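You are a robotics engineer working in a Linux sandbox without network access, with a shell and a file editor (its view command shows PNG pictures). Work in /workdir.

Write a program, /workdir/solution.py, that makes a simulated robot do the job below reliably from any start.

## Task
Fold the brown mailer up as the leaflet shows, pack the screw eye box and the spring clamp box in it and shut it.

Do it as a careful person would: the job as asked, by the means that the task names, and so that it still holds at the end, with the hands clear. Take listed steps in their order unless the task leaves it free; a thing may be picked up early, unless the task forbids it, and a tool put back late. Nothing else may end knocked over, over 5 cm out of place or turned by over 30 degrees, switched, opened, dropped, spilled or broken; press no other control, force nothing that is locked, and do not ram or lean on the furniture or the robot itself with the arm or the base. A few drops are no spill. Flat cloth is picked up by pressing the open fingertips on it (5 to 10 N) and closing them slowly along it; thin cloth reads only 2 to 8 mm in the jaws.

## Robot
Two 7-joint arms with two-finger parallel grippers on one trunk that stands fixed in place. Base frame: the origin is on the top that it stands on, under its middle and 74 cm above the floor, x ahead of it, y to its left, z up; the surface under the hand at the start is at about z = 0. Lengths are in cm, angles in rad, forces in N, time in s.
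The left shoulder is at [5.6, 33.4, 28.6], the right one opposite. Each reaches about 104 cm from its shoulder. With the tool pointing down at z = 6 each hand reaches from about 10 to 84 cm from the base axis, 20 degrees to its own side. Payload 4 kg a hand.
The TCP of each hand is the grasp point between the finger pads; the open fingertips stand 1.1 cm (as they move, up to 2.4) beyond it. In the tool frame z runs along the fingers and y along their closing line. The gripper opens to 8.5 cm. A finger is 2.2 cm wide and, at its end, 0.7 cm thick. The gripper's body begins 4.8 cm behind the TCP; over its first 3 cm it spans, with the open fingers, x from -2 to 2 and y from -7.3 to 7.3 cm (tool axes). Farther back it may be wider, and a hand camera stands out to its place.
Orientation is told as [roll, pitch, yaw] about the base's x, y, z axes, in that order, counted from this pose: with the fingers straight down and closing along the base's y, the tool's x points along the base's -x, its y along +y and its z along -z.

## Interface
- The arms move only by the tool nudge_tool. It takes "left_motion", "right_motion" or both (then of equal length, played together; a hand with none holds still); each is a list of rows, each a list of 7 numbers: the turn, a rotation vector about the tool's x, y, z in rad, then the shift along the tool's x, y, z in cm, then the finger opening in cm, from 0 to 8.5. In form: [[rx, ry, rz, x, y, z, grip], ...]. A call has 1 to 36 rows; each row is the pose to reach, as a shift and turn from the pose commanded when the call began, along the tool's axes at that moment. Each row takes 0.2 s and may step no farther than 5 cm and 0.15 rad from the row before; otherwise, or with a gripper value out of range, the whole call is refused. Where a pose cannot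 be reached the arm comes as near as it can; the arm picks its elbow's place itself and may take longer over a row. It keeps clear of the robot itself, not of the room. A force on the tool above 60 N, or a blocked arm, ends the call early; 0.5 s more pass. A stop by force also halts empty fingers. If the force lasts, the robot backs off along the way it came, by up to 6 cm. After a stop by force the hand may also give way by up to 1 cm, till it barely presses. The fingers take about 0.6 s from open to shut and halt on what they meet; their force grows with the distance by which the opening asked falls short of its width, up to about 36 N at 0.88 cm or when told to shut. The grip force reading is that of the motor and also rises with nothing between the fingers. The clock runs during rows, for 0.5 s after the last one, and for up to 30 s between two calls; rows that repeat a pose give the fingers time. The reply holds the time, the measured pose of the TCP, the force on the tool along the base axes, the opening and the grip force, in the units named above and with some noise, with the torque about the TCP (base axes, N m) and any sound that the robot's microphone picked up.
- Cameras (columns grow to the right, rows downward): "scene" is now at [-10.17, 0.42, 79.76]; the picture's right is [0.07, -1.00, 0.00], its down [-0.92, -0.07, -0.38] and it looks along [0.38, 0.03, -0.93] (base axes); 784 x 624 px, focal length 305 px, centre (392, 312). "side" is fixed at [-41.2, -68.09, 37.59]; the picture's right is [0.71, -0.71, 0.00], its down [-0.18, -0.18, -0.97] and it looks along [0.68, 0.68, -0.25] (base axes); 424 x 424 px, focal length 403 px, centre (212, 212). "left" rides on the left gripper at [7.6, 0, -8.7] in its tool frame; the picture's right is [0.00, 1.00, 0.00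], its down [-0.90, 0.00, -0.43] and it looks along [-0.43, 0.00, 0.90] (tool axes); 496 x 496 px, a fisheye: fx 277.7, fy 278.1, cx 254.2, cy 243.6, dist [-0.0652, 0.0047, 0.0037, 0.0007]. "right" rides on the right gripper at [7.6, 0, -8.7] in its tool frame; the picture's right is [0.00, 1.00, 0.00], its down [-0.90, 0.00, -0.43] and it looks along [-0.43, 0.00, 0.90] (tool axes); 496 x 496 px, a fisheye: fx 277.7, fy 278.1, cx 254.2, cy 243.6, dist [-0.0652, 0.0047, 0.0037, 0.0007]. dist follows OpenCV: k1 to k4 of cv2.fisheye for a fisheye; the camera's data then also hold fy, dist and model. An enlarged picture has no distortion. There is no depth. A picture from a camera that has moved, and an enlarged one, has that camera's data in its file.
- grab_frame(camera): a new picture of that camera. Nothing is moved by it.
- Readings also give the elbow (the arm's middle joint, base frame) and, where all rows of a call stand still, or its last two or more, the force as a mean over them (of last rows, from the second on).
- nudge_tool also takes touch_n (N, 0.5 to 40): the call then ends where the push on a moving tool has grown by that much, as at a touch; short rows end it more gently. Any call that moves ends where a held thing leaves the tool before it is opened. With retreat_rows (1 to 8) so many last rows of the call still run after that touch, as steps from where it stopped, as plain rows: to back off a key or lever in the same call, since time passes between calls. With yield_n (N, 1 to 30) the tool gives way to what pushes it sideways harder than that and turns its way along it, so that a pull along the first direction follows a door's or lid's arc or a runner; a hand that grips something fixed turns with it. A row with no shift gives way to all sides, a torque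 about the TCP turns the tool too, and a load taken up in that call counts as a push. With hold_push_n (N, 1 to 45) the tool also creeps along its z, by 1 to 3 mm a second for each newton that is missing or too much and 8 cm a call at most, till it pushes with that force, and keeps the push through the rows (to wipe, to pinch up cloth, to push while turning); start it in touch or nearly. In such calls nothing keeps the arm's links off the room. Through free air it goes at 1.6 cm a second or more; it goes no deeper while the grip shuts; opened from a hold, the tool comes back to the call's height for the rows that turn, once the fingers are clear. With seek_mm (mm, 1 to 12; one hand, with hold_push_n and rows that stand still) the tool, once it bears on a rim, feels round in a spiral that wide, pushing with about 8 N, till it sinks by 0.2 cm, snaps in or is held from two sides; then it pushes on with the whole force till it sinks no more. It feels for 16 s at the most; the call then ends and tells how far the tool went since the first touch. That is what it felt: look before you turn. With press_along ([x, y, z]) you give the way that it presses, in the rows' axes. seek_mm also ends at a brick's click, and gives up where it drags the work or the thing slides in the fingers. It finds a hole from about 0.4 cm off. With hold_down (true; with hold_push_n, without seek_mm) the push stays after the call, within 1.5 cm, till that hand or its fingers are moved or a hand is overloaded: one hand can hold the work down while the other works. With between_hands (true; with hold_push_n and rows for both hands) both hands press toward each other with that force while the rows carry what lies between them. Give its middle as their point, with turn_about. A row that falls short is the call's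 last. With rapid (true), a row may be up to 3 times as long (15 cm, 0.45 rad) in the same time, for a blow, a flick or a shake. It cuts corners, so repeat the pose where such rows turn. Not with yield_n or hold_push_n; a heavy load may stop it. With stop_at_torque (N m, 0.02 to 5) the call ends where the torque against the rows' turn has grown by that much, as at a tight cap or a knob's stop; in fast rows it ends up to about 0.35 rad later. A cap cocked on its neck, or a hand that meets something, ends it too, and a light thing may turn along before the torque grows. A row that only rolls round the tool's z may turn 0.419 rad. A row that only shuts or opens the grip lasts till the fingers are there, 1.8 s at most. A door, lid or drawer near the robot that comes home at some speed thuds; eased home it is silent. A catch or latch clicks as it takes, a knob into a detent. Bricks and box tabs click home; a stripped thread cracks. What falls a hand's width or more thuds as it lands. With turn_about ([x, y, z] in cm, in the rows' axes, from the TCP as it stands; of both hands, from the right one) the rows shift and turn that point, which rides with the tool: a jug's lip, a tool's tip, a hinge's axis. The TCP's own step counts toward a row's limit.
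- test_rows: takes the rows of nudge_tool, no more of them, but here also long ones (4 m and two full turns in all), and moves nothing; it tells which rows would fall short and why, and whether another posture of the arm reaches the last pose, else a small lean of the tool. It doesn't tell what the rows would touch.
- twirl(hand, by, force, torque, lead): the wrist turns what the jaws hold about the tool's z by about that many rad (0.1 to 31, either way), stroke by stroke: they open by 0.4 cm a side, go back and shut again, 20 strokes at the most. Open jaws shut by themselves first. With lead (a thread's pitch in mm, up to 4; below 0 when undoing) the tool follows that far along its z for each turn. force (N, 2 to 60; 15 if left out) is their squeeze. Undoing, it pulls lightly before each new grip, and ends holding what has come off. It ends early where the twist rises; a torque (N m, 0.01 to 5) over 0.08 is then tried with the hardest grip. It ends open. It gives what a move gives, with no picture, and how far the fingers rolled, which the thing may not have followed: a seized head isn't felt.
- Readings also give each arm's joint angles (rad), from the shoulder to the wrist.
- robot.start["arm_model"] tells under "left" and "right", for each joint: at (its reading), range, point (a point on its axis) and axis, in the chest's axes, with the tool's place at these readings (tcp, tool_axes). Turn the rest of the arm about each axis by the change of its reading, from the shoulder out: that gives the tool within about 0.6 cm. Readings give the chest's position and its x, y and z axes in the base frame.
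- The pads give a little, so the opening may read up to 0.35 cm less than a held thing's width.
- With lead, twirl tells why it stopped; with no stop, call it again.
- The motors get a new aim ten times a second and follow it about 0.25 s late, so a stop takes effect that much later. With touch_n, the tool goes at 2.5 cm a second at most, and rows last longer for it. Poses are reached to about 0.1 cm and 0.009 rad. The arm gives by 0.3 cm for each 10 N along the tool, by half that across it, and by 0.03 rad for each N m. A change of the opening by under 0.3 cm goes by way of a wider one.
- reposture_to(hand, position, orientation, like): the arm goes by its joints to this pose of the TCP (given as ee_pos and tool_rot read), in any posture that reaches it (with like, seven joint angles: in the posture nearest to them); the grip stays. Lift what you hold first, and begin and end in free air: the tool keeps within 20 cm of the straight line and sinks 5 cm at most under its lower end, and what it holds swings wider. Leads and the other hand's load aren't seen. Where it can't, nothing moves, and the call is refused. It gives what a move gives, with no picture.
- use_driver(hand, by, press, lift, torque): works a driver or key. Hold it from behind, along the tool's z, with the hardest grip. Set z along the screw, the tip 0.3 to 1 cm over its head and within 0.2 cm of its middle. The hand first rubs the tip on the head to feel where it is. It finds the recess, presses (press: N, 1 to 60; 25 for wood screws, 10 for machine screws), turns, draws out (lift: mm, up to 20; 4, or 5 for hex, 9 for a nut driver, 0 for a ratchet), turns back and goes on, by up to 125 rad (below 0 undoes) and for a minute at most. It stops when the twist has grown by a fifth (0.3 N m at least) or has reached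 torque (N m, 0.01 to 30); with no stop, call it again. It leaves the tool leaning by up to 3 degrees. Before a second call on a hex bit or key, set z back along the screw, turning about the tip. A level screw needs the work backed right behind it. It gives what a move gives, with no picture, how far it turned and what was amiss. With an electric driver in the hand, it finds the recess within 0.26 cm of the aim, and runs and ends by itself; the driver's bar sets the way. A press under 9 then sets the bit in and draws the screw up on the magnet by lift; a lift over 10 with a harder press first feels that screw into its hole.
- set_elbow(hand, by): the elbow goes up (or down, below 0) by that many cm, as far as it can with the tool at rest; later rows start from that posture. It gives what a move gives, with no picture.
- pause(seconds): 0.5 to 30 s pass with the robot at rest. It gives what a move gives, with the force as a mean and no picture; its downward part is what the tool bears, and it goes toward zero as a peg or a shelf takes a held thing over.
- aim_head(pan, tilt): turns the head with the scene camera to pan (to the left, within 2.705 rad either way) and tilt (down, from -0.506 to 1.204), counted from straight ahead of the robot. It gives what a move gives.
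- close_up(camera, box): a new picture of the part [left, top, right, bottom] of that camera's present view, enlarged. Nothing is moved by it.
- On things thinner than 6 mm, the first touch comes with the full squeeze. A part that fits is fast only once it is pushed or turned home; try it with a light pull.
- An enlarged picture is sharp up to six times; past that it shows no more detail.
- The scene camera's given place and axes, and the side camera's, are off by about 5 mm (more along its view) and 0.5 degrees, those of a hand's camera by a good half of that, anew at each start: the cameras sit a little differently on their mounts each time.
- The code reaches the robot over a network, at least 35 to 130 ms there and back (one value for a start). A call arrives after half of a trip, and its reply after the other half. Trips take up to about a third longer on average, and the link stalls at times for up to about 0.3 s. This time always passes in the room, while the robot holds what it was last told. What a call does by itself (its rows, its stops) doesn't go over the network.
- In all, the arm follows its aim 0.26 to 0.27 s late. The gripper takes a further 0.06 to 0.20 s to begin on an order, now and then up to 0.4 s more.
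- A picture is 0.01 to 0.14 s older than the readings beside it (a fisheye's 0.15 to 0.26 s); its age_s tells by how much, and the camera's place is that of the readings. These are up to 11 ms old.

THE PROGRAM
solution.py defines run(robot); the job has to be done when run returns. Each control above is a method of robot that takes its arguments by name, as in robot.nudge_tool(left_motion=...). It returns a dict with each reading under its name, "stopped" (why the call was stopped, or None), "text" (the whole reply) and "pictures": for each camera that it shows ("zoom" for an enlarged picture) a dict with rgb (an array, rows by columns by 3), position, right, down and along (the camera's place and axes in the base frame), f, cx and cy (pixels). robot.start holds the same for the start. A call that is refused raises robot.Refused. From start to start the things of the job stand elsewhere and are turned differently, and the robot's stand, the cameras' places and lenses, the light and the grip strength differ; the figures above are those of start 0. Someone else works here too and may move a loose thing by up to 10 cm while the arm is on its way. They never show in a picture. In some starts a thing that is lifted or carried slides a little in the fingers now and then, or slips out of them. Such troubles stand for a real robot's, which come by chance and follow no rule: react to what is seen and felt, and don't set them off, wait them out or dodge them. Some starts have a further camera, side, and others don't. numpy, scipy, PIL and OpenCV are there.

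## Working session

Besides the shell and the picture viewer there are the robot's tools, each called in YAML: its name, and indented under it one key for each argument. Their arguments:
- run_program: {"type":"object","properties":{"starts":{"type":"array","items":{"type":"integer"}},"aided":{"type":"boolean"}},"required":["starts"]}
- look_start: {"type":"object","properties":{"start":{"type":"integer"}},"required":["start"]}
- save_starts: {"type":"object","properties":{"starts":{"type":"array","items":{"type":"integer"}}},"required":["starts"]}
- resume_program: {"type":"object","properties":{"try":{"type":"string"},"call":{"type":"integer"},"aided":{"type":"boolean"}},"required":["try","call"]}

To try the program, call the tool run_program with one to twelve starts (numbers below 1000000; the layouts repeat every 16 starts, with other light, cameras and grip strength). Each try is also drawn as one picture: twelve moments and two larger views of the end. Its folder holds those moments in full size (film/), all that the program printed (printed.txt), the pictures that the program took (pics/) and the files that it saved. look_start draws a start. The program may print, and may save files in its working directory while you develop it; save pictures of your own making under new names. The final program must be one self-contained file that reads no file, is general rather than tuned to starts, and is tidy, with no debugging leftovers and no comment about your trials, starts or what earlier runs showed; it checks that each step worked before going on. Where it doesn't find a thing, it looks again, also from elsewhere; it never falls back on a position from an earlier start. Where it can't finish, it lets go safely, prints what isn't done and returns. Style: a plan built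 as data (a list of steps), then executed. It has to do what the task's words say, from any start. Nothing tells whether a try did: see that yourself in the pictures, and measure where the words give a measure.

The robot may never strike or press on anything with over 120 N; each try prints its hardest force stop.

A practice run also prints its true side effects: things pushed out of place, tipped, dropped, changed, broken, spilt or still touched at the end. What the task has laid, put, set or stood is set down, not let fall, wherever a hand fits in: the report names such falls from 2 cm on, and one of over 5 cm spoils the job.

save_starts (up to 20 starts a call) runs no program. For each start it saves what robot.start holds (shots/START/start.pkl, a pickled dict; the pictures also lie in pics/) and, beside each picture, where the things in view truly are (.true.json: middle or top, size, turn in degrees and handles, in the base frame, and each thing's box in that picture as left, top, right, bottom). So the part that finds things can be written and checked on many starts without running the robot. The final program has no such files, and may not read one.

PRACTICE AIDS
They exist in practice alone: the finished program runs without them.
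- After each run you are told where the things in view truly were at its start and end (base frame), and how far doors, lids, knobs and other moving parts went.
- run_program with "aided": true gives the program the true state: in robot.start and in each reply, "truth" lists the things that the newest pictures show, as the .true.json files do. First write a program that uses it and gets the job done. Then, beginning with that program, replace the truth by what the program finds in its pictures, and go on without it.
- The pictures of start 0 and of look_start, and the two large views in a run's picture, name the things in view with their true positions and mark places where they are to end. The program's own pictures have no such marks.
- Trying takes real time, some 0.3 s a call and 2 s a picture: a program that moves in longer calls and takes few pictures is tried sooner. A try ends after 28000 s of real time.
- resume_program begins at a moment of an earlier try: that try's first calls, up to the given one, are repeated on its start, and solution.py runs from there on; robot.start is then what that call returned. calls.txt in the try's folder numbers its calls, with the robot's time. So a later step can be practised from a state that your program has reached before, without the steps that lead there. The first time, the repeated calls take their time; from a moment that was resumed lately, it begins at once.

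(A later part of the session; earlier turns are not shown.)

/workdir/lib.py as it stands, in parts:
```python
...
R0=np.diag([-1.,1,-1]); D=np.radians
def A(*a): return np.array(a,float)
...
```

run_program:
  starts: [0,4,8]
  aided: true

```text
start 0: the program ran to its end; ended at 54 s after 50 calls; force stops 0; side effects: none; picture: runs/051_start0/film.png
truly, at the start (base frame, cm): brown mailer middle [13.2, 4.9, 0.2], turned -89.0 degrees; screw eye box middle [29.3, 31.7, 1.0], turned 101.0 degrees; brown mailer inside top [13.6, 4.9, 0.3], turned -89.0 degrees; spring clamp box middle [29.7, -36.1, 0.9], turned -130.0 degrees; leaflet middle [51.7, 7.4, 13.3], turned -88.0 degrees; brown mailer left lid wing middle [29.3, 15.3, 0.2], turned to 0.0 degrees (shut 90.0, open 0.0); brown mailer tuck flap middle [36.9, 5.3, 0.2], turned to -0.0 degrees (shut 90.0, open 0.0); brown mailer left back ear middle [21.0, 16.4, 0.2], turned to 0.0 degrees (shut 90.0, open 0.0); brown mailer lid middle [29.3, 5.1, 0.2], turned to -0.0 degrees (shut 90.0, open 0.0); brown mailer right lid wing middle [29.6, -5.1, 0.2], turned to 0.0 degrees (shut 90.0, open 0.0); brown mailer back wall middle [21.3, 5.0, 0.2], turned to -0.0 degrees (shut 90.0, open 0.0); brown mailer left inner wall middle [12.9, 23.1, 0.2], turned to 0.0 degrees (shut 90.0, open 0.0); brown mailer left wall top middle [12.9, 20.1, 0.2], turned to 0.0 degrees (shut 90.0, open 0.0); brown mailer left outer wall middle [13.0, 17.0, 0.2], turned to -0.0 degrees (shut 90.0, open 0.0); brown mailer right back ear middle [21.4, -6.3, 0.2], turned to 0.0 degrees (shut 90.0, open 0.0)
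truly, at the end (base frame, cm): brown mailer middle [13.6, -0.9, 0.2], turned -92.0 degrees; screw eye box middle [29.3, 31.7, 1.0], turned 101.0 degrees; brown mailer inside top [14.0, -0.9, 0.3], turned -92.0 degrees; spring clamp box middle [29.7, -36.1, 0.9], turned -130.0 degrees; brown mailer lid middle [29.7, -1.5, 0.2], turned to 0.0 degrees (shut 90.0, open 0.0); brown mailer back wall middle [21.7, -1.2, 0.2], turned to -0.0 degrees (shut 90.0, open 0.0); brown mailer left lid wing middle [30.2, 8.7, 0.2], turned to 0.2 degrees (shut 90.0, open 0.0); brown mailer tuck flap middle [37.3, -1.8, 0.2], turned to 0.1 degrees (shut 90.0, open 0.0); brown mailer right lid wing middle [29.4, -11.7, 0.2], turned to 0.2 degrees (shut 90.0, open 0.0); brown mailer left back ear middle [22.0, 10.2, 0.2], turned to 0.3 degrees (shut 90.0, open 0.0); brown mailer right back ear middle [21.1, -12.5, 0.2], turned to 0.3 degrees (shut 90.0, open 0.0); brown mailer left outer wall middle [14.0, 11.2, 0.2], turned to -0.0 degrees (shut 90.0, open 0.0); brown mailer right outer wall middle [13.1, -12.9, 0.2], turned to 0.0 degrees (shut 90.0, open 0.0); brown mailer left wall top middle [14.2, 14.3, 0.2], turned to 0.0 degrees (shut 90.0, open 0.0); brown mailer right wall top middle [12.9, -16.0, 0.2], turned to 0.0 degrees (shut 90.0, open 0.0); brown mailer front wall middle [5.4, -0.5, 0.2], turned to 0.0 degrees (shut 90.0, open 0.0)
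truly, parts that move: brown mailer left lid wing turns from 90 (shut) to 0 (open) degrees: 0 at the start, 0 to 0.2 on the way, 0.2 at the end; brown mailer tuck flap turns from 90 (shut) to 0 (open) degrees: -0 at the start, -0 to 0.1 on the way, 0.1 at the end; brown mailer left back ear turns from 90 (shut) to 0 (open) degrees: 0 at the start, 0 to 0.3 on the way, 0.3 at the end; brown mailer lid turns from 90 (shut) to 0 (open) degrees: -0 at the start, -0 to -0 on the way, 0 at the end; brown mailer right lid wing turns from 90 (shut) to 0 (open) degrees: 0 at the start, 0 to 0.2 on the way, 0.2 at the end; brown mailer back wall turns from 90 (shut) to 0 (open) degrees: -0 at the start, -0 to -0 on the way, -0 at the end; brown mailer left inner wall turns from 90 (shut) to 0 (open) degrees: 0 at the start, 0 to 0 on the way, 0 at the end; brown mailer left wall top turns from 90 (shut) to 0 (open) degrees: 0 at the start, 0 to 0 on the way, 0 at the end
   ! stopped in row 11 (right hand): the force on the tool changed by as much as was asked; the commanded pose now lies on the row's line, as far along as the tool got
x slow 4.4 [0.5 1.6 5.8] -5 [ 0.  -2.5 -1. ]
   ! stopped in row 11 (right hand): the force on the tool changed by as much as was asked; the commanded pose now lies on the row's line, as far along as the tool got
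x fast 4.5 [ 0.5 -1.9  5. ] 5 [0.2 1.7 1. ]
   ! stopped in row 10 (right hand): the force on the tool changed by as much as was asked; the commanded pose now lies on the row's line, as far along as the tool got
x 14N 7.3 [-0.4  1.8  5.9] -5 [ 0.  -2.3 -2. ]
   ! stopped in row 10 (right hand): the force on the tool changed by as much as was asked; the commanded pose now lies on the row's line, as far along as the tool got
x 3N 2.0 [ 0.7 -1.4  2.9] 5 [0.1 1.2 2. ]
   ! right hand out of reach, approached as far as the arm can: row 6 (row 6: joint 7 at its end (1 is at the shoulder); short by 0.1 cm and 0.175 rad)
   ! right hand out of reach, approached as far as the arm can: row 23 (row 23: joint 7 at its end (1 is at the shoulder); short by 0.3 cm and 0.017 rad)
y 5.9 [-0.6  2.3  4.3] -5 [ 0.2 -1.7 -2. ]
   ! right hand out of reach, approached as far as the arm can: row 1 (row 1: joint 6, 7 at its end (1 is at the shoulder); short by 0.1 cm and 0.052 rad)
   ! right hand out of reach, approached as far as the arm can: row 10 (row 10: joint 6, 7 at its end (1 is at the shoulder); short by 0.3 cm and 0.0 rad)
   ! right hand out of reach, approached as far as the arm can: row 1 (row 1: joint 6, 7 at its end (1 is at the shoulder); short by 2.3 cm and 0.0 rad)
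closed lean 0.2 [-0.4  0.3 -0.8] 5 [0. 0. 0.]
   ! stopped in row 8 (right hand): the force on the tool changed by as much as was asked; the commanded pose now lies on the row's line, as far along as the tool got
closed pull 4.1 [0.6 2.8 5.6] -5 [ 0. -2. -1.]

start 4: the program ran to its end; ended at 57 s after 50 calls; force stops 0; side effects: none; picture: runs/051_start4/film.png
truly, at the start (base frame, cm): brown mailer middle [10.4, 14.2, 0.2], turned -93.0 degrees; screw eye box middle [21.9, 37.4, 1.0], turned -122.0 degrees; brown mailer inside top [10.8, 14.2, 0.3], turned -93.0 degrees; spring clamp box middle [24.9, -23.0, 0.9], turned -160.0 degrees; leaflet middle [45.1, -1.4, 13.3], turned -100.0 degrees; brown mailer tuck flap middle [34.1, 12.9, 0.2], turned to -0.0 degrees (shut 90.0, open 0.0); brown mailer right lid wing middle [26.0, 3.1, 0.2], turned to 0.0 degrees (shut 90.0, open 0.0); brown mailer lid middle [26.5, 13.3, 0.2], turned to -0.0 degrees (shut 90.0, open 0.0); brown mailer right back ear middle [17.8, 2.4, 0.2], turned to 0.0 degrees (shut 90.0, open 0.0); brown mailer back wall middle [18.5, 13.7, 0.2], turned to -0.0 degrees (shut 90.0, open 0.0); brown mailer left lid wing middle [27.2, 23.5, 0.2], turned to 0.0 degrees (shut 90.0, open 0.0); brown mailer right outer wall middle [9.7, 2.1, 0.2], turned to -0.0 degrees (shut 90.0, open 0.0); brown mailer right wall top middle [9.5, -1.0, 0.2], turned to 0.0 degrees (shut 90.0, open 0.0); brown mailer left back ear middle [19.0, 25.1, 0.2], turned to 0.0 degrees (shut 90.0, open 0.0); brown mailer right inner wall middle [9.4, -4.0, 0.2], turned to 0.0 degrees (shut 90.0, open 0.0)
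truly, at the end (base frame, cm): brown mailer middle [10.9, 8.8, 0.2], turned -96.0 degrees; screw eye box middle [21.9, 37.4, 1.0], turned -122.0 degrees; brown mailer inside top [11.3, 8.8, 0.3], turned -96.0 degrees; spring clamp box middle [24.9, -23.0, 0.9], turned -160.0 degrees; brown mailer lid middle [27.0, 7.2, 0.2], turned to 0.0 degrees (shut 90.0, open 0.0); brown mailer back wall middle [19.0, 8.0, 0.2], turned to -0.0 degrees (shut 90.0, open 0.0); brown mailer left lid wing middle [28.1, 17.3, 0.2], turned to 0.3 degrees (shut 90.0, open 0.0); brown mailer right lid wing middle [26.1, -2.9, 0.2], turned to 0.2 degrees (shut 90.0, open 0.0); brown mailer tuck flap middle [34.6, 6.5, 0.2], turned to 0.2 degrees (shut 90.0, open 0.0); brown mailer left back ear middle [20.0, 19.3, 0.2], turned to 0.4 degrees (shut 90.0, open 0.0); brown mailer right back ear middle [17.8, -3.3, 0.2], turned to 0.3 degrees (shut 90.0, open 0.0); brown mailer left outer wall middle [12.1, 20.8, 0.2], turned to 0.0 degrees (shut 90.0, open 0.0); brown mailer right outer wall middle [9.7, -3.2, 0.2], turned to 0.0 degrees (shut 90.0, open 0.0); brown mailer left wall top middle [12.4, 23.9, 0.2], turned to 0.0 degrees (shut 90.0, open 0.0); brown mailer right wall top middle [9.4, -6.3, 0.2], turned to 0.0 degrees (shut 90.0, open 0.0); brown mailer front wall middle [2.8, 9.6, 0.2], turned to 0.0 degrees (shut 90.0, open 0.0)
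truly, parts that move: brown mailer tuck flap turns from 90 (shut) to 0 (open) degrees: -0 at the start, -0 to 0.2 on the way, 0.2 at the end; brown mailer right lid wing turns from 90 (shut) to 0 (open) degrees: 0 at the start, 0 to 0.2 on the way, 0.2 at the end; brown mailer lid turns from 90 (shut) to 0 (open) degrees: -0 at the start, -0 to -0 on the way, 0 at the end; brown mailer right back ear turns from 90 (shut) to 0 (open) degrees: 0 at the start, 0 to 0.3 on the way, 0.3 at the end; brown mailer back wall turns from 90 (shut) to 0 (open) degrees: -0 at the start, -0 to -0 on the way, -0 at the end; brown mailer left lid wing turns from 90 (shut) to 0 (open) degrees: 0 at the start, 0 to 0.3 on the way, 0.3 at the end; brown mailer right outer wall turns from 90 (shut) to 0 (open) degrees: -0 at the start, -0 to -0 on the way, 0 at the end; brown mailer right wall top turns from 90 (shut) to 0 (open) degrees: 0 at the start, 0 to 0 on the way, 0 at the end
   ! stopped in row 11 (right hand): the force on the tool changed by as much as was asked; the commanded pose now lies on the row's line, as far along as the tool got
x slow 4.9 [0.  2.  4.4] -5 [ 0.1 -2.  -2. ]
   ! stopped in row 11 (right hand): the force on the tool changed by as much as was asked; the commanded pose now lies on the row's line, as far along as the tool got
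x fast 3.1 [-0.1 -2.6  6.9] 5 [0.1 2.1 3. ]
   ! stopped in row 11 (right hand): the force on the tool changed by as much as was asked; the commanded pose now lies on the row's line, as far along as the tool got
x 14N 5.4 [-0.6  2.   6.8] -5 [ 0.  -2.8 -2. ]
   ! stopped in row 11 (right hand): the force on the tool changed by as much as was asked; the commanded pose now lies on the row's line, as far along as the tool got
x 3N 2.1 [ 0.  -0.8  2.2] 5 [0.1 1.  2. ]
   ! right hand out of reach, approached as far as the arm can: row 5 (row 5: joint 7 at its end (1 is at the shoulder); short by 0.1 cm and 0.087 rad)
   ! stopped in row 24 (right hand): the force on the tool changed by as much as was asked; the commanded pose now lies on the row's line, as far along as the tool got
y 3.8 [0.2 1.6 4.4] -5 [ 0.2 -1.9 -2. ]
   ! right hand out of reach, approached as far as the arm can: row 1 (row 1: joint 7 at its end (1 is at the shoulder); short by 0.1 cm and 0.052 rad)
   ! the right upper arm leant on something, up to 4 N
   ! the right upper arm leant on something, up to 7 N
   ! stopped in row 18 (right hand): the force on the tool changed by as much as was asked; the commanded pose now lies on the row's line, as far along as the tool got
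   ! right hand out of reach, approached as far as the arm can: row 1 (row 1: joint 7 at its end (1 is at the shoulder); short by 2.5 cm and 0.0 rad)
closed lean 3.9 [-0.2 -2.   5.9] 5 [0. 0. 0.]
   ! the right upper arm leant on something, up to 6 N
   ! the right upper arm leant on something, up to 5 N
   ! stopped in row 8 (right hand): the force on the tool changed by as much as was asked; the commanded pose now lies on the row's line, as far along as the tool got
closed pull 4.8 [0.  1.9 3.8] -5 [ 0.  -1.7 -2. ]

start 8: the program ran to its end; ended at 57 s after 50 calls; force stops 0; side effects: none; picture: runs/051_start8/film.png
truly, at the start (base frame, cm): brown mailer middle [16.8, -8.2, 0.2], turned -142.0 degrees; screw eye box middle [19.5, -45.4, 1.0], turned 116.0 degrees; brown mailer inside top [17.1, -8.5, 0.3], turned -142.0 degrees; spring clamp box middle [14.5, 21.2, 0.9], turned 42.0 degrees; brown mailer left back ear middle [30.7, -7.5, 0.2], turned to 0.0 degrees (shut 90.0, open 0.0); brown mailer left inner wall middle [31.2, 3.0, 0.2], turned to 0.0 degrees (shut 90.0, open 0.0); brown mailer left wall top middle [28.8, 1.2, 0.2], turned to 0.0 degrees (shut 90.0, open 0.0); brown mailer left outer wall middle [26.4, -0.7, 0.2], turned to -0.0 degrees (shut 90.0, open 0.0); brown mailer left lid wing middle [34.9, -14.7, 0.2], turned to 0.0 degrees (shut 90.0, open 0.0); brown mailer left front ear middle [20.9, 5.1, 0.2], turned to -0.0 degrees (shut 90.0, open 0.0); brown mailer back wall middle [21.9, -14.6, 0.2], turned to -0.0 degrees (shut 90.0, open 0.0); brown mailer lid middle [26.8, -20.9, 0.2], turned to -0.0 degrees (shut 90.0, open 0.0); brown mailer tuck flap middle [31.5, -26.9, 0.2], turned to -0.0 degrees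 (shut 90.0, open 0.0); brown mailer front wall middle [11.8, -1.8, 0.2], turned to 0.0 degrees (shut 90.0, open 0.0); brown mailer right lid wing middle [18.8, -27.2, 0.2], turned to 0.0 degrees (shut 90.0, open 0.0); brown mailer right back ear middle [12.8, -21.5, 0.2], turned to 0.0 degrees (shut 90.0, open 0.0)
truly, at the end (base frame, cm): brown mailer middle [16.4, -2.2, 0.2], turned -139.0 degrees; screw eye box middle [19.5, -45.4, 1.0], turned 116.0 degrees; brown mailer inside top [16.7, -2.5, 0.3], turned -139.0 degrees; spring clamp box middle [14.5, 21.2, 0.9], turned 42.0 degrees; brown mailer lid middle [27.0, -14.4, 0.2], turned to 0.0 degrees (shut 90.0, open 0.0); brown mailer back wall middle [21.7, -8.4, 0.2], turned to -0.0 degrees (shut 90.0, open 0.0); brown mailer right lid wing middle [19.3, -21.1, 0.2], turned to 0.3 degrees (shut 90.0, open 0.0); brown mailer tuck flap middle [31.9, -20.2, 0.2], turned to 0.1 degrees (shut 90.0, open 0.0); brown mailer left lid wing middle [34.7, -7.8, 0.2], turned to 0.2 degrees (shut 90.0, open 0.0); brown mailer right back ear middle [13.0, -15.7, 0.2], turned to 0.3 degrees (shut 90.0, open 0.0); brown mailer left back ear middle [30.2, -0.8, 0.2], turned to 0.2 degrees (shut 90.0, open 0.0); brown mailer right outer wall middle [7.2, -10.1, 0.2], turned to 0.0 degrees (shut 90.0, open 0.0); brown mailer left outer wall middle [25.6, 5.7, 0.2], turned to -0.0 degrees (shut 90.0, open 0.0); brown mailer right wall top middle [4.9, -12.1, 0.2], turned to 0.0 degrees (shut 90.0, open 0.0); brown mailer left wall top middle [27.9, 7.7, 0.2], turned to 0.0 degrees (shut 90.0, open 0.0); brown mailer front wall middle [11.1, 3.9, 0.2], turned to 0.0 degrees (shut 90.0, open 0.0)
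truly, parts that move: brown mailer left back ear turns from 90 (shut) to 0 (open) degrees: 0 at the start, 0 to 0.2 on the way, 0.2 at the end; brown mailer left inner wall turns from 90 (shut) to 0 (open) degrees: 0 at the start, 0 to 0 on the way, 0 at the end; brown mailer left wall top turns from 90 (shut) to 0 (open) degrees: 0 at the start, 0 to 0 on the way, 0 at the end; brown mailer left outer wall turns from 90 (shut) to 0 (open) degrees: -0 at the start, -0 to 0.1 on the way, -0 at the end; brown mailer left lid wing turns from 90 (shut) to 0 (open) degrees: 0 at the start, 0 to 0.2 on the way, 0.2 at the end; brown mailer left front ear turns from 90 (shut) to 0 (open) degrees: -0 at the start, -0 to -0 on the way, -0 at the end; brown mailer back wall turns from 90 (shut) to 0 (open) degrees: -0 at the start, -0 to -0 on the way, -0 at the end; brown mailer lid turns from 90 (shut) to 0 (open) degrees: -0 at the start, -0 to -0 on the way, 0 at the end
   ! stopped in row 11 (left hand): the force on the tool changed by as much as was asked; the commanded pose now lies on the row's line, as far along as the tool got
x slow 3.4 [-1.5 -1.2  4.5] 5 [-0.2  2.9  2. ]
   ! stopped in row 9 (left hand): the force on the tool changed by as much as was asked; the commanded pose now lies on the row's line, as far along as the tool got
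x fast 5.0 [0.9 2.1 4.9] -5 [ 0.2 -2.2 -1. ]
   ! stopped in row 11 (left hand): the force on the tool changed by as much as was asked; the commanded pose now lies on the row's line, as far along as the tool got
x 14N 6.8 [-0.7 -1.9  4.5] 5 [-0.2  2.5  1. ]
   ! stopped in row 10 (left hand): the force on the tool changed by as much as was asked; the commanded pose now lies on the row's line, as far along as the tool got
x 3N 2.2 [0.4 2.4 4.7] -5 [ 0.3 -0.9 -1. ]
   ! left hand out of reach, approached as far as the arm can: row 4 (row 4: joint 7 at its end (1 is at the shoulder); short by 0.0 cm and 0.087 rad)
   ! stopped in row 24 (left hand): the force on the tool changed by as much as was asked; the commanded pose now lies on the row's line, as far along as the tool got
y 5.8 [-0.3 -1.9  4.9] 5 [-0.1  2.3  1. ]
   ! left hand out of reach, approached as far as the arm can: row 2 (row 2: joint 7 at its end (1 is at the shoulder); short by 0.5 cm and 0.175 rad)
   ! stopped in row 17 (left hand): the force on the tool changed by as much as was asked; the commanded pose now lies on the row's line, as far along as the tool got
   ! left hand out of reach, approached as far as the arm can: row 1 (row 1: joint 7 at its end (1 is at the shoulder); short by 1.8 cm and 0.017 rad)
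closed lean 3.5 [0.8 2.3 4.3] -5 [ 0.  -0.4  0. ]
   ! stopped in row 8 (left hand): the force on the tool changed by as much as was asked; the commanded pose now lies on the row's line, as far along as the tool got
closed pull 4.5 [ 0.9 -1.1  3.7] 5 [-0.4  1.6  1. ]
```

```bash
cd /workdir; ls -l --time-style=full-iso runs/05[1-3]*/{solution.py,printed.txt} | cut -c30-
```

```text
2 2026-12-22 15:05:40.512075711 +0000 runs/051_start0/printed.txt
8 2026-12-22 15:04:32.918418160 +0000 runs/051_start0/solution.py
3 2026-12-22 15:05:48.524076049 +0000 runs/051_start4/printed.txt
8 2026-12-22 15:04:32.564688517 +0000 runs/051_start4/solution.py
5 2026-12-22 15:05:48.588076051 +0000 runs/051_start8/printed.txt
8 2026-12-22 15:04:34.503171463 +0000 runs/051_start8/solution.py
```

```bash
cd /workdir
python3 - <<'E'
import pickle,glob
from lib import *
s=pickle.load(open('shots/2/start.pkl','rb'))
for h in('left','right'):
    m=s['arm_model'][h]; print(h,m.keys() if isinstance(m,dict) else '')
    for k,v in m.items():
        if k=='joints':
            for j in v: print('  ',j)
        else: print(' ',k,v)
print([k for k in s])
for i in(0,5,9): 
    t=pickle.load(open(f'shots/{i}/start.pkl','rb')); print(t['chest position'],t['arm_model']['left']['joints'][1]['point'],t['arm_model']['right']['joints'][1]['point'],list(t['pictures']))
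Q=np.vstack([np.loadtxt(f) for f in sorted(glob.glob('runs/0[45]*_start2/q.txt'))])
Q=Q[np.unique(Q[:,7:14].round(0),axis=0,return_index=True)[1]]
for r in Q:
    S=A(6,33 if r[0] else -33,28.6); R=Rot.from_euler('xyz',r[4:7]).as_matrix()@R0; W=r[1:4]-R[:,2]*31; E=r[14:17]; d=(W-S)/np.linalg.norm(W-S); e=E-S-d*((E-S)@d); up=A(0,0,1)-d*d[2]; up/=np.linalg.norm(up)
    print(int(r[0]),W.round(0),r[7:14].round(1),round(np.linalg.norm(E-S),1),round(np.linalg.norm(E-W),1),round(np.degrees(np.arctan2(np.cross(up,e)@d,up@e))))
E
```

```text
left dict_keys(['at', 'range', 'point', 'axis', 'slides', 'tcp', 'tool_axes'])
  at [0.56496, 0.75276, -0.18082, 0.70686, 0.12392, 1.68896, 2.45847]
  range [[-3.05433, 3.05433], [-2.19911, 2.19911], [-3.05433, 3.05433], [0.03491, 2.53073], [-3.05433, 3.05433], [-2.04204, 2.04204], [-3.05433, 3.05433]]
  point [[6.0, 33.0, -12.83], [6.29, 33.45, 0.0], [18.78, 26.29, 15.36], [30.52, 18.11, 30.79], [46.16, 4.56, 33.33], [54.31, -2.09, 34.59], [54.3, -2.11, 17.84]]
  axis [[0.0, 0.0, -1.0], [0.5354, 0.8446, 0.0], [0.5774, -0.366, 0.7299], [0.6376, 0.7605, -0.123], [0.7703, -0.6267, 0.1182], [0.6311, 0.7757, -0.0002], [0.0002, -0.0004, -1.0]]
  slides [False, False, False, False, False, False, False]
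  tcp [54.31, -2.12, 3.64]
  tool_axes [[-1.0, -0.0001, -0.0002], [-0.0001, 1.0, -0.0004], [0.0002, -0.0004, -1.0]]
right dict_keys(['at', 'range', 'point', 'axis', 'slides', 'tcp', 'tool_axes'])
  at [0.10804, 0.59498, 0.81891, 1.34286, -0.42987, 1.38317, -2.43962]
  range [[-3.05433, 3.05433], [-2.19911, 2.19911], [-3.05433, 3.05433], [0.03491, 2.53073], [-3.05433, 3.05433], [-2.04204, 2.04204], [-3.05433, 3.05433]]
  point [[6.0, -33.0, -12.83], [6.06, -33.53, 0.0], [17.85, -32.9, 17.43], [29.91, -31.15, 34.59], [45.89, -43.9, 30.46], [53.85, -50.6, 28.49], [53.87, -50.59, 11.74]]
  axis [[0.0, 0.0, 1.0], [-0.1079, 0.9942, 0.0], [-0.5572, -0.0605, -0.8282], [0.5277, 0.7442, -0.4094], [-0.7505, 0.6343, 0.1857], [0.6456, 0.7637, 0.0002], [-0.0007, 0.0004, 1.0]]
  slides [False, False, False, False, False, False, False]
  tcp [53.88, -50.6, -2.46]
  tool_axes [[-1.0, -0.0002, -0.0007], [-0.0002, 1.0, -0.0004], [0.0007, -0.0004, -1.0]]
['stopped', 'text', 'clock', 'left_ee_pos', 'left_tool_rot', 'left_ft_force', 'left_torque', 'left_grip_width', 'left_gripper_force', 'left_joint angles', 'left_elbow', 'right_ee_pos', 'right_tool_rot', 'right_ft_force', 'right_torque', 'right_grip_width', 'right_gripper_force', 'right_joint angles', 'right_elbow', 'chest position', 'chest axes', 'head pan, tilt', 'pictures', 'arm_model']Traceback (most recent call last):
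  File "<stdin>", line 12, in <module>
KeyError: 'joints'
```

View /workdir/v/sides.png

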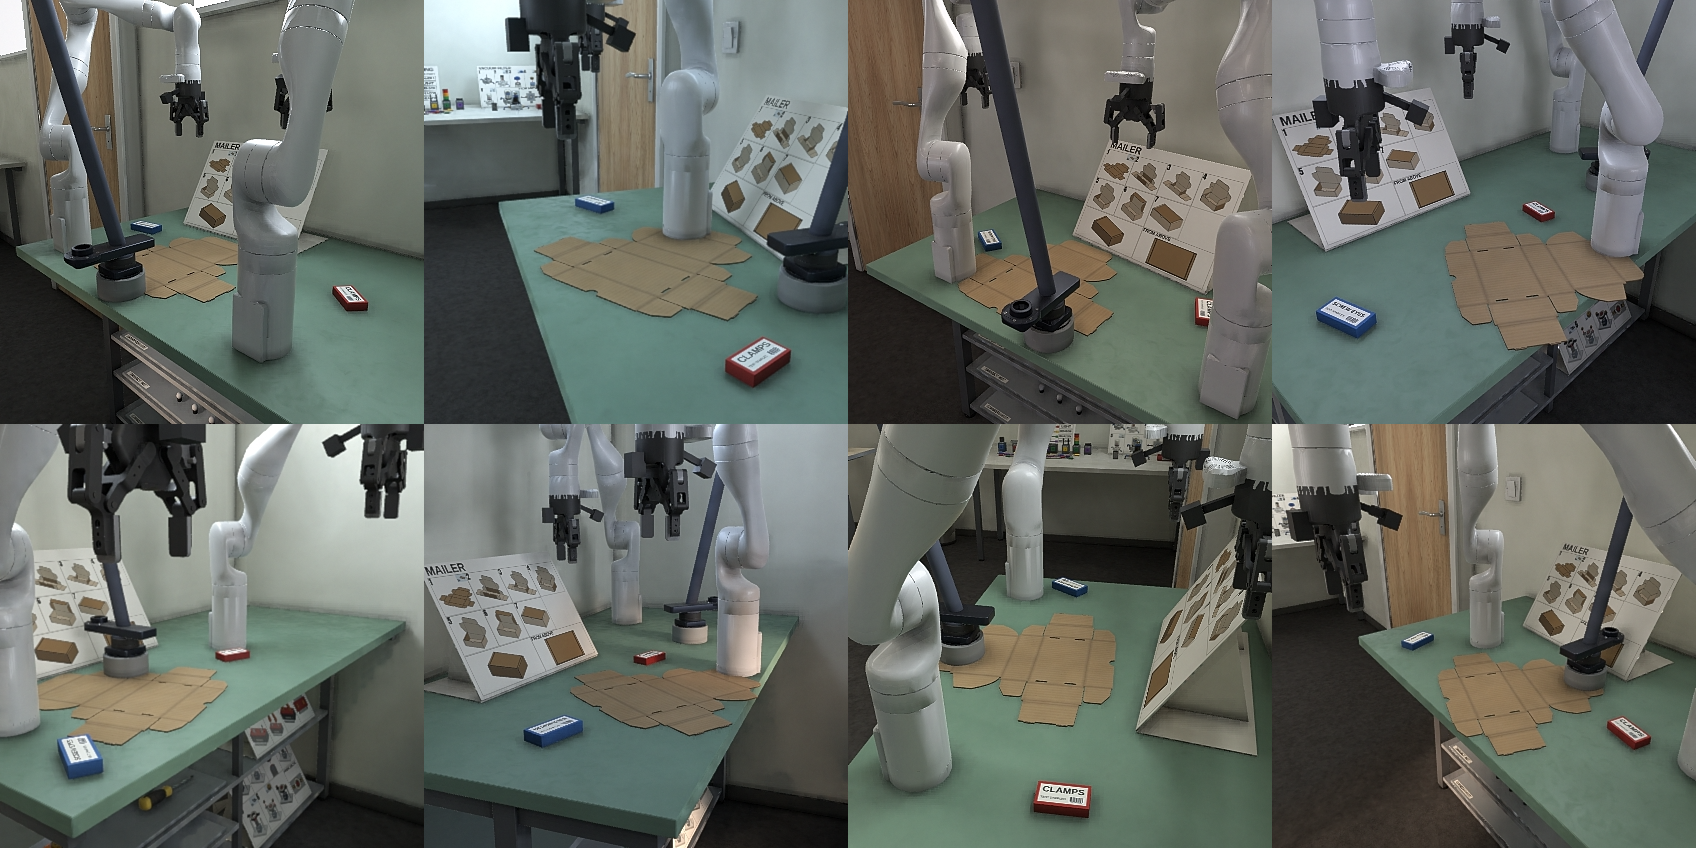

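```bash
cd /workdir; python3 - <<'E'
import pickle,glob
from lib import *
for i in range(16): 
    t=pickle.load(open(f'shots/{i}/start.pkl','rb')); k=t['pictures']['scene']; print(i,A(*t['arm_model']['left']['point'][0]),A(*t['head pan, tilt']),A(*k['position']).round(0),round(k['f']),A(*t['left_ee_pos']).round(0),A(*t['right_ee_pos']).round(0))
Q=np.vstack([np.loadtxt(f) for f in sorted(glob.glob('runs/0[45]*_start[24]/q.txt'))])
Q=Q[np.sort(np.unique((Q[:,7:14]/1.5).round(0),axis=0,return_index=True)[1])]
for r in Q:
    S=A(6,33 if r[0] else -33,28.6); R=Rot.from_euler('xyz',r[4:7]).as_matrix()@R0; W=r[1:4]-R[:,2]*31; E=r[14:17]; d=(W-S)/np.linalg.norm(W-S); e=E-S-d*((E-S)@d); up=A(0,0,1)-d*d[2]; up/=np.linalg.norm(up)
    print(int(r[0]),*W.round().astype(int),'q',*r[7:14].round(1),'sw',round(np.degrees(np.arctan2(np.cross(up,e)@d,up@e))))
E
```

```text
0 [  6.    33.   -12.83] [0.07 1.18] [-10.   0.  80.] 305 [40. 23. 30.] [ 44. -13.  33.]
1 [  6.    33.   -12.83] [-0.63  1.14] [-11.  -4.  80.] 303 [37. -4. 28.] [ 17. -66.  33.]
2 [  6.    33.   -12.83] [-0.03  1.17] [-10.  -0.  80.] 311 [54. -2. 32.] [ 54. -51.  26.]
3 [  6.    33.   -12.83] [0.93 1.17] [-12.   5.  80.] 303 [45. 49. 33.] [37.  3. 31.]
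4 [  6.    33.   -12.83] [0.23 1.19] [-10.   1.  80.] 365 [40. 59. 34.] [37.  3. 31.]
5 [  6.    33.   -12.83] [0.41 0.93] [-9.  3. 82.] 313 [51. 56. 25.] [37.  6. 28.]
6 [  6.    33.   -12.83] [0.13 1.2 ] [-10.   1.  80.] 307 [54.  3. 31.] [ 52. -54.  26.]
7 [  6.    33.   -12.83] [-0.76  1.2 ] [-12.  -4.  80.] 359 [37. -6. 33.] [ 21. -78.  24.]
8 [  6.    33.   -12.83] [-0.22  1.22] [-11.  -1.  80.] 370 [37. -3. 27.] [ 41. -47.  28.]
9 [  6.    33.   -12.83] [-0.06  1.2 ] [-10.  -0.  80.] 330 [54.  0. 34.] [ 47. -44.  30.]
10 [  6.    33.   -12.83] [0.46 0.98] [-9.  3. 81.] 373 [38. 58. 34.] [37.  5. 26.]
11 [  6.    33.   -12.83] [-0.01  1.04] [-9. -0. 81.] 392 [43. 17. 28.] [ 52. -30.  27.]
12 [  6.    33.   -12.83] [0.01 1.13] [-10.   0.  80.] 398 [41. 20. 28.] [ 50. -22.  28.]
13 [  6.    33.   -12.83] [-0.41  1.2 ] [-11.  -2.  80.] 328 [54. -2. 32.] [ 41. -42.  29.]
14 [  6.    33.   -12.83] [-0.02  1.12] [-10.  -0.  80.] 383 [45. 10. 27.] [ 38. -26.  33.]
15 [  6.    33.   -12.83] [0.07 1.2 ] [-10.   0.  80.] 313 [49. 24. 27.] [54. -9. 24.]
1 31 10 56 q 0.7 0.1 -0.0 1.9 -0.3 0.9 -2.1 sw -1
0 36 -18 35 q 0.6 0.6 0.2 2.2 -0.3 0.4 -1.7 sw -6
1 26 18 37 q 0.5 0.4 -0.1 2.5 -2.0 0.8 -0.3 sw -4
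1 36 18 35 q 0.2 0.6 -0.3 2.2 -1.4 0.9 -1.1 sw -11
1 44 18 27 q 0.2 0.9 -0.3 2.0 -1.2 1.2 -1.5 sw -14
1 33 18 36 q 0.2 0.5 -0.3 2.3 -1.6 0.8 -0.8 sw -11
1 26 18 37 q 0.4 0.4 -0.3 2.5 -2.1 0.7 -0.2 sw -9
0 36 -19 46 q 0.8 0.3 0.4 2.1 -0.2 0.7 -1.8 sw -6
1 26 -2 45 q 1.0 0.4 -0.1 1.9 0.0 0.8 -2.7 sw -3
0 26 -24 45 q 0.8 0.1 0.4 2.5 -0.0 0.6 -1.9 sw -1
1 28 -3 45 q 0.8 0.5 -0.3 1.8 0.2 0.8 -2.0 sw -8
0 28 -24 45 q 0.7 0.1 0.3 2.4 -0.1 0.6 -1.1 sw -1
0 29 -21 45 q 0.6 0.2 0.2 2.3 -0.0 0.7 -0.4 sw -1
1 56 -5 31 q 0.4 1.2 -0.6 1.1 -0.0 1.6 -0.8 sw -33
0 56 -21 31 q 0.3 0.9 0.2 1.6 -0.2 1.5 -0.0 sw -6
1 65 -5 39 q 0.4 1.2 -0.6 0.6 -0.0 2.0 -0.8 sw -34
0 40 -20 43 q 0.3 0.4 -0.1 2.1 -0.1 1.0 -0.3 sw 3
1 65 -5 25 q 0.4 1.5 -0.8 0.6 0.0 2.1 -0.9 sw -49
1 19 -12 41 q 1.6 0.6 0.5 1.8 0.2 0.7 -2.9 sw 17
1 38 -12 42 q 1.0 0.8 0.1 1.4 -0.2 1.1 -2.4 sw 3
0 18 -13 41 q 1.9 0.4 1.1 2.5 -0.1 0.2 -2.3 sw -22
1 20 3 32 q 0.7 0.8 -0.6 2.2 -1.0 -0.4 -2.6 sw -25
1 35 40 64 q -0.1 -0.0 0.2 1.8 0.0 1.4 -2.9 sw -2
0 37 3 62 q 0.9 0.4 0.0 1.3 -0.0 1.4 2.3 sw 0
0 23 14 34 q 0.8 0.9 -0.7 1.6 0.8 0.9 2.9 sw 34
0 23 9 33 q 0.7 0.9 -0.7 1.8 0.8 0.8 2.8 sw 32
0 23 8 36 q 0.7 0.8 -0.8 1.8 0.8 0.8 2.9 sw 32
0 23 14 36 q 0.8 0.9 -0.8 1.6 0.8 0.9 2.9 sw 35
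```

save_starts:
  starts: [16,17,18,19,20,21,22,23,24,25,26,27,28,29,30,31]

```text
shots/16: start.pkl, pics/000_scene.true.json, pics/000_right.true.json, pics/000_left.true.json, pics/000_side.true.json
shots/17: start.pkl, pics/000_scene.true.json, pics/000_right.true.json, pics/000_left.true.json, pics/000_side.true.json
shots/18: start.pkl, pics/000_scene.true.json, pics/000_right.true.json, pics/000_left.true.json, pics/000_side.true.json
shots/19: start.pkl, pics/000_scene.true.json, pics/000_right.true.json, pics/000_left.true.json, pics/000_side.true.json
shots/20: start.pkl, pics/000_scene.true.json, pics/000_right.true.json, pics/000_left.true.json, pics/000_side.true.json
shots/21: start.pkl, pics/000_scene.true.json, pics/000_right.true.json, pics/000_left.true.json, pics/000_side.true.json
shots/22: start.pkl, pics/000_scene.true.json, pics/000_right.true.json, pics/000_left.true.json, pics/000_side.true.json
shots/23: start.pkl, pics/000_scene.true.json, pics/000_right.true.json, pics/000_left.true.json, pics/000_side.true.json
shots/24: start.pkl, pics/000_scene.true.json, pics/000_right.true.json, pics/000_left.true.json, pics/000_side.true.json
shots/25: start.pkl, pics/000_scene.true.json, pics/000_right.true.json, pics/000_left.true.json, pics/000_side.true.json
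shots/26: start.pkl, pics/000_scene.true.json, pics/000_right.true.json, pics/000_left.true.json, pics/000_side.true.json
shots/27: start.pkl, pics/000_scene.true.json, pics/000_right.true.json, pics/000_left.true.json, pics/000_side.true.json
shots/28: start.pkl, pics/000_scene.true.json, pics/000_right.true.json, pics/000_left.true.json, pics/000_side.true.json
shots/29: start.pkl, pics/000_scene.true.json, pics/000_right.true.json, pics/000_left.true.json, pics/000_side.true.json
shots/30: start.pkl, pics/000_scene.true.json, pics/000_right.true.json, pics/000_left.true.json, pics/000_side.true.json
shots/31: start.pkl, pics/000_scene.true.json, pics/000_right.true.json, pics/000_left.true.json, pics/000_side.true.json
```

```bash
cd /workdir; cat > t2.py <<'E'
import pickle,json
from lib import *
for i in range(32):
    t=pickle.load(open(f'shots/{i}/start.pkl','rb')); th={x['name']:x for x in json.load(open(f'shots/{i}/pics/000_scene.true.json'))['things']}
    m=th['brown mailer']; out=[]
    for c in('scene','left','right'):
        k=t['pictures'][c]; im=cv2.GaussianBlur(k['rgb'].astype('f4'),(0,0),1.2)+4
        r=np.log(im[...,0]/im[...,1]); b=np.log(im[...,2]/im[...,1])
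        g=(r<-0.1)&(b<0.03)&(im[...,1]>50); c_=(r>0.08)&(b<-0.2)&(im[...,1]>50)&(r<.5)
        f=lambda M:'%3d %3d %3d'%(np.median(r[M])*100,np.median(b[M])*100,np.median(im[...,1][M])) if M.sum()>200 else '-'
        out.append(f(g)+' /'+f(c_))
    print(i,*m['centre'][:2],m['yaw'],th.get('screw eye box',{}).get('size',[0])[0],th.get('spring clamp box',{}).get('size',[0])[0],m['size'][0],' | '.join(out))
print({a:(v if a!='rgb' else 0) for a,v in k.items()})
E
python3 t2.py
```

```text
0 13.2 4.9 -89.0 9.2 7.6 18.6 -26  -7 118 /  9 -23 119 | -23 -11 148 / 11 -24 153 | -31  -3 145 / 10 -28 100
1 22.4 -18.3 121.0 9.2 7.6 18.6 -22 -11 116 / 13 -24 131 | -25  -6 179 /  8 -22 160 | -23  -7 166 / 10 -22 135
2 24.8 -12.2 114.0 9.2 7.6 18.6 -19 -14  96 / 16 -28 118 | -16 -12 196 / 14 -25 195 | -16  -8 233 / 11 -22 224
3 27.8 42.7 -123.0 9.2 7.6 18.6 -19 -12 130 / 21 -45 148 | -21 -10 153 / 12 -24 152 | -23 -10 129 / 11 -22 144
4 10.4 14.2 -93.0 9.2 7.6 18.6 -19 -16 122 / 16 -29 127 | -17 -13 174 / 15 -26 149 | -17 -17 128 / 17 -31 132
5 29.5 42.6 101.0 9.2 7.6 18.6 -19  -9 107 / 16 -22 120 | -22  -5 176 / 16 -22 138 | -33   0 170 /  8 -21 140
6 18.6 -8.3 125.0 9.2 7.6 18.6 -21 -12 105 / 16 -25 121 | -14 -14 171 / 18 -28 168 | -17  -9 223 / 14 -22 203
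7 26.3 -26.3 122.0 9.2 7.6 18.6 -19  -7 129 / 15 -21 129 | -23  -3 180 / 11 -21 137 | -22  -2 196 / 18 -21 107
8 16.8 -8.2 -142.0 9.2 7.6 18.6 -22  -8 112 / 13 -21 123 | -19  -9 149 / 14 -22 154 | -19  -7 165 / 13 -20 174
9 16.8 -9.3 104.0 9.2 7.6 18.6 -24 -10 127 / 11 -22 143 | -20  -9 197 / 11 -22 187 | -17  -7 230 / 13 -21 211
10 33.5 41.2 99.0 9.2 7.6 18.6 -18 -13 103 / 15 -22 101 | -24  -8 142 / 12 -23 138 | -18 -14 120 / 15 -24 122
11 20.4 2.4 159.0 9.2 7.6 18.6 -24  -9 121 / 11 -23 132 | -21 -11 160 / 11 -23 169 | -15 -10 172 / 16 -23 169
12 21.4 1.7 92.0 9.2 7.6 18.6 -21 -16 120 / 15 -29 126 | -20 -16 142 / 13 -29 152 | -21 -15 110 / 13 -27 129
13 22.2 -9.1 70.0 9.2 7.6 18.6 -16 -18 123 / 19 -30 138 | -22 -16 149 / 11 -30 156 | -18 -11 167 / 14 -25 171
14 19.6 -5.9 108.0 9.2 7.6 18.6 -24 -16 125 / 11 -30 136 | -10 -26 111 / 25 -37 141 | -17 -17 156 / 16 -30 162
15 19.5 4.0 46.0 9.2 7.6 18.6 -27  -4 146 / 14 -21 132 | -27  -5 143 / 10 -22 137 | -26  -5 122 / 15 -23  98
16 13.2 4.9 -89.0 9.2 7.6 18.6 -21 -12 101 / 15 -25 104 | -18 -12 134 / 15 -26 138 | -19 -12 135 / 16 -26 136
17 22.4 -18.3 121.0 9.2 7.6 18.6 -25 -10 112 / 10 -23 128 | -25  -5 169 /  9 -20 158 | -25  -4 135 / 15 -21  87
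18 24.8 -12.2 114.0 9.2 7.6 18.6 -21 -17 117 / 13 -30 136 | -23 -11 195 /  8 -25 190 | -21 -12 185 /  9 -25 183
19 27.8 42.7 -123.0 9.2 7.6 18.6 -22 -12 108 / 16 -28 118 | -17 -15 141 / 17 -30 129 | -23 -11 124 / 11 -25 137
20 10.4 14.2 -93.0 9.2 7.6 18.6 -21 -12 112 / 17 -26  98 | -20 -12 149 / 13 -25 158 | -24 -11 129 / 10 -25 130
21 29.5 42.6 101.0 9.2 7.6 18.6 -27  -7 110 / 16 -45 127 | -24  -9 172 /  9 -23 165 | -27 -10 107 /  8 -23 112
22 18.6 -8.3 125.0 9.2 7.6 18.6 -27  -6  96 /  9 -20 104 | -23  -6 156 / 10 -21 146 | -24  -4 156 / 19 -37 159
23 26.3 -26.3 122.0 9.2 7.6 18.6 -21 -16  83 / 16 -28 101 | -21 -11 165 / 12 -26 159 | -16 -13 206 / 15 -27 201
24 16.8 -8.2 -142.0 9.2 7.6 18.6 -26  -8 116 /  9 -21 140 | -23  -6  99 / 19 -43 118 | -22  -8 186 /  9 -21 197
25 16.8 -9.3 104.0 9.2 7.6 18.6 -25 -12 117 / 10 -25 119 | -22 -12 172 / 10 -26 164 | -24  -8 154 /  8 -22 154
26 33.5 41.2 99.0 9.2 7.6 18.6 -17 -13  97 / 18 -27 107 | -14 -16 133 / 20 -30 133 | -17 -12 133 / 16 -26 150
27 20.4 2.3 159.0 9.2 7.6 18.6 -26  -7 125 / 14 -23 100 | -29  -2 204 / 16 -49 158 | -26  -2 208 / 16 -42 139
28 21.4 1.7 92.0 9.2 7.6 18.6 -23 -11 130 / 12 -25 131 | -27  -8 134 / 12 -28 107 | -23 -11 148 / 11 -24 154
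29 22.2 -9.1 70.0 9.2 7.6 18.6 -21 -17  96 / 21 -33 125 | -15 -14 163 / 20 -29 181 | -12 -15 173 / 19 -29 188
30 19.6 -5.9 108.0 9.2 7.6 18.6 -23 -11 119 / 12 -23 140 | -24  -5 155 / 21 -41 119 | -21  -6 162 / 19 -25 104
31 19.5 4.0 46.0 9.2 7.6 18.6 -21 -16 107 / 19 -31 125 | -16 -18 120 / 19 -32 136 | -19 -15 113 / 19 -31 126
{'position': array([29.57, -6.05, 39.58]), 'right': array([-0.,  1.,  0.]), 'down': array([0.9 , 0.  , 0.43]), 'along': array([ 0.43,  0.  , -0.9 ]), 'f': 277.7, 'cx': 254.2, 'cy': 243.6, 'fy': 278.1, 'dist': array([-0.07,  0.  ,  0.  ,  0.  ]), 'model': 'fisheye', 'age_s': 0.197, 'rgb': 0}
```

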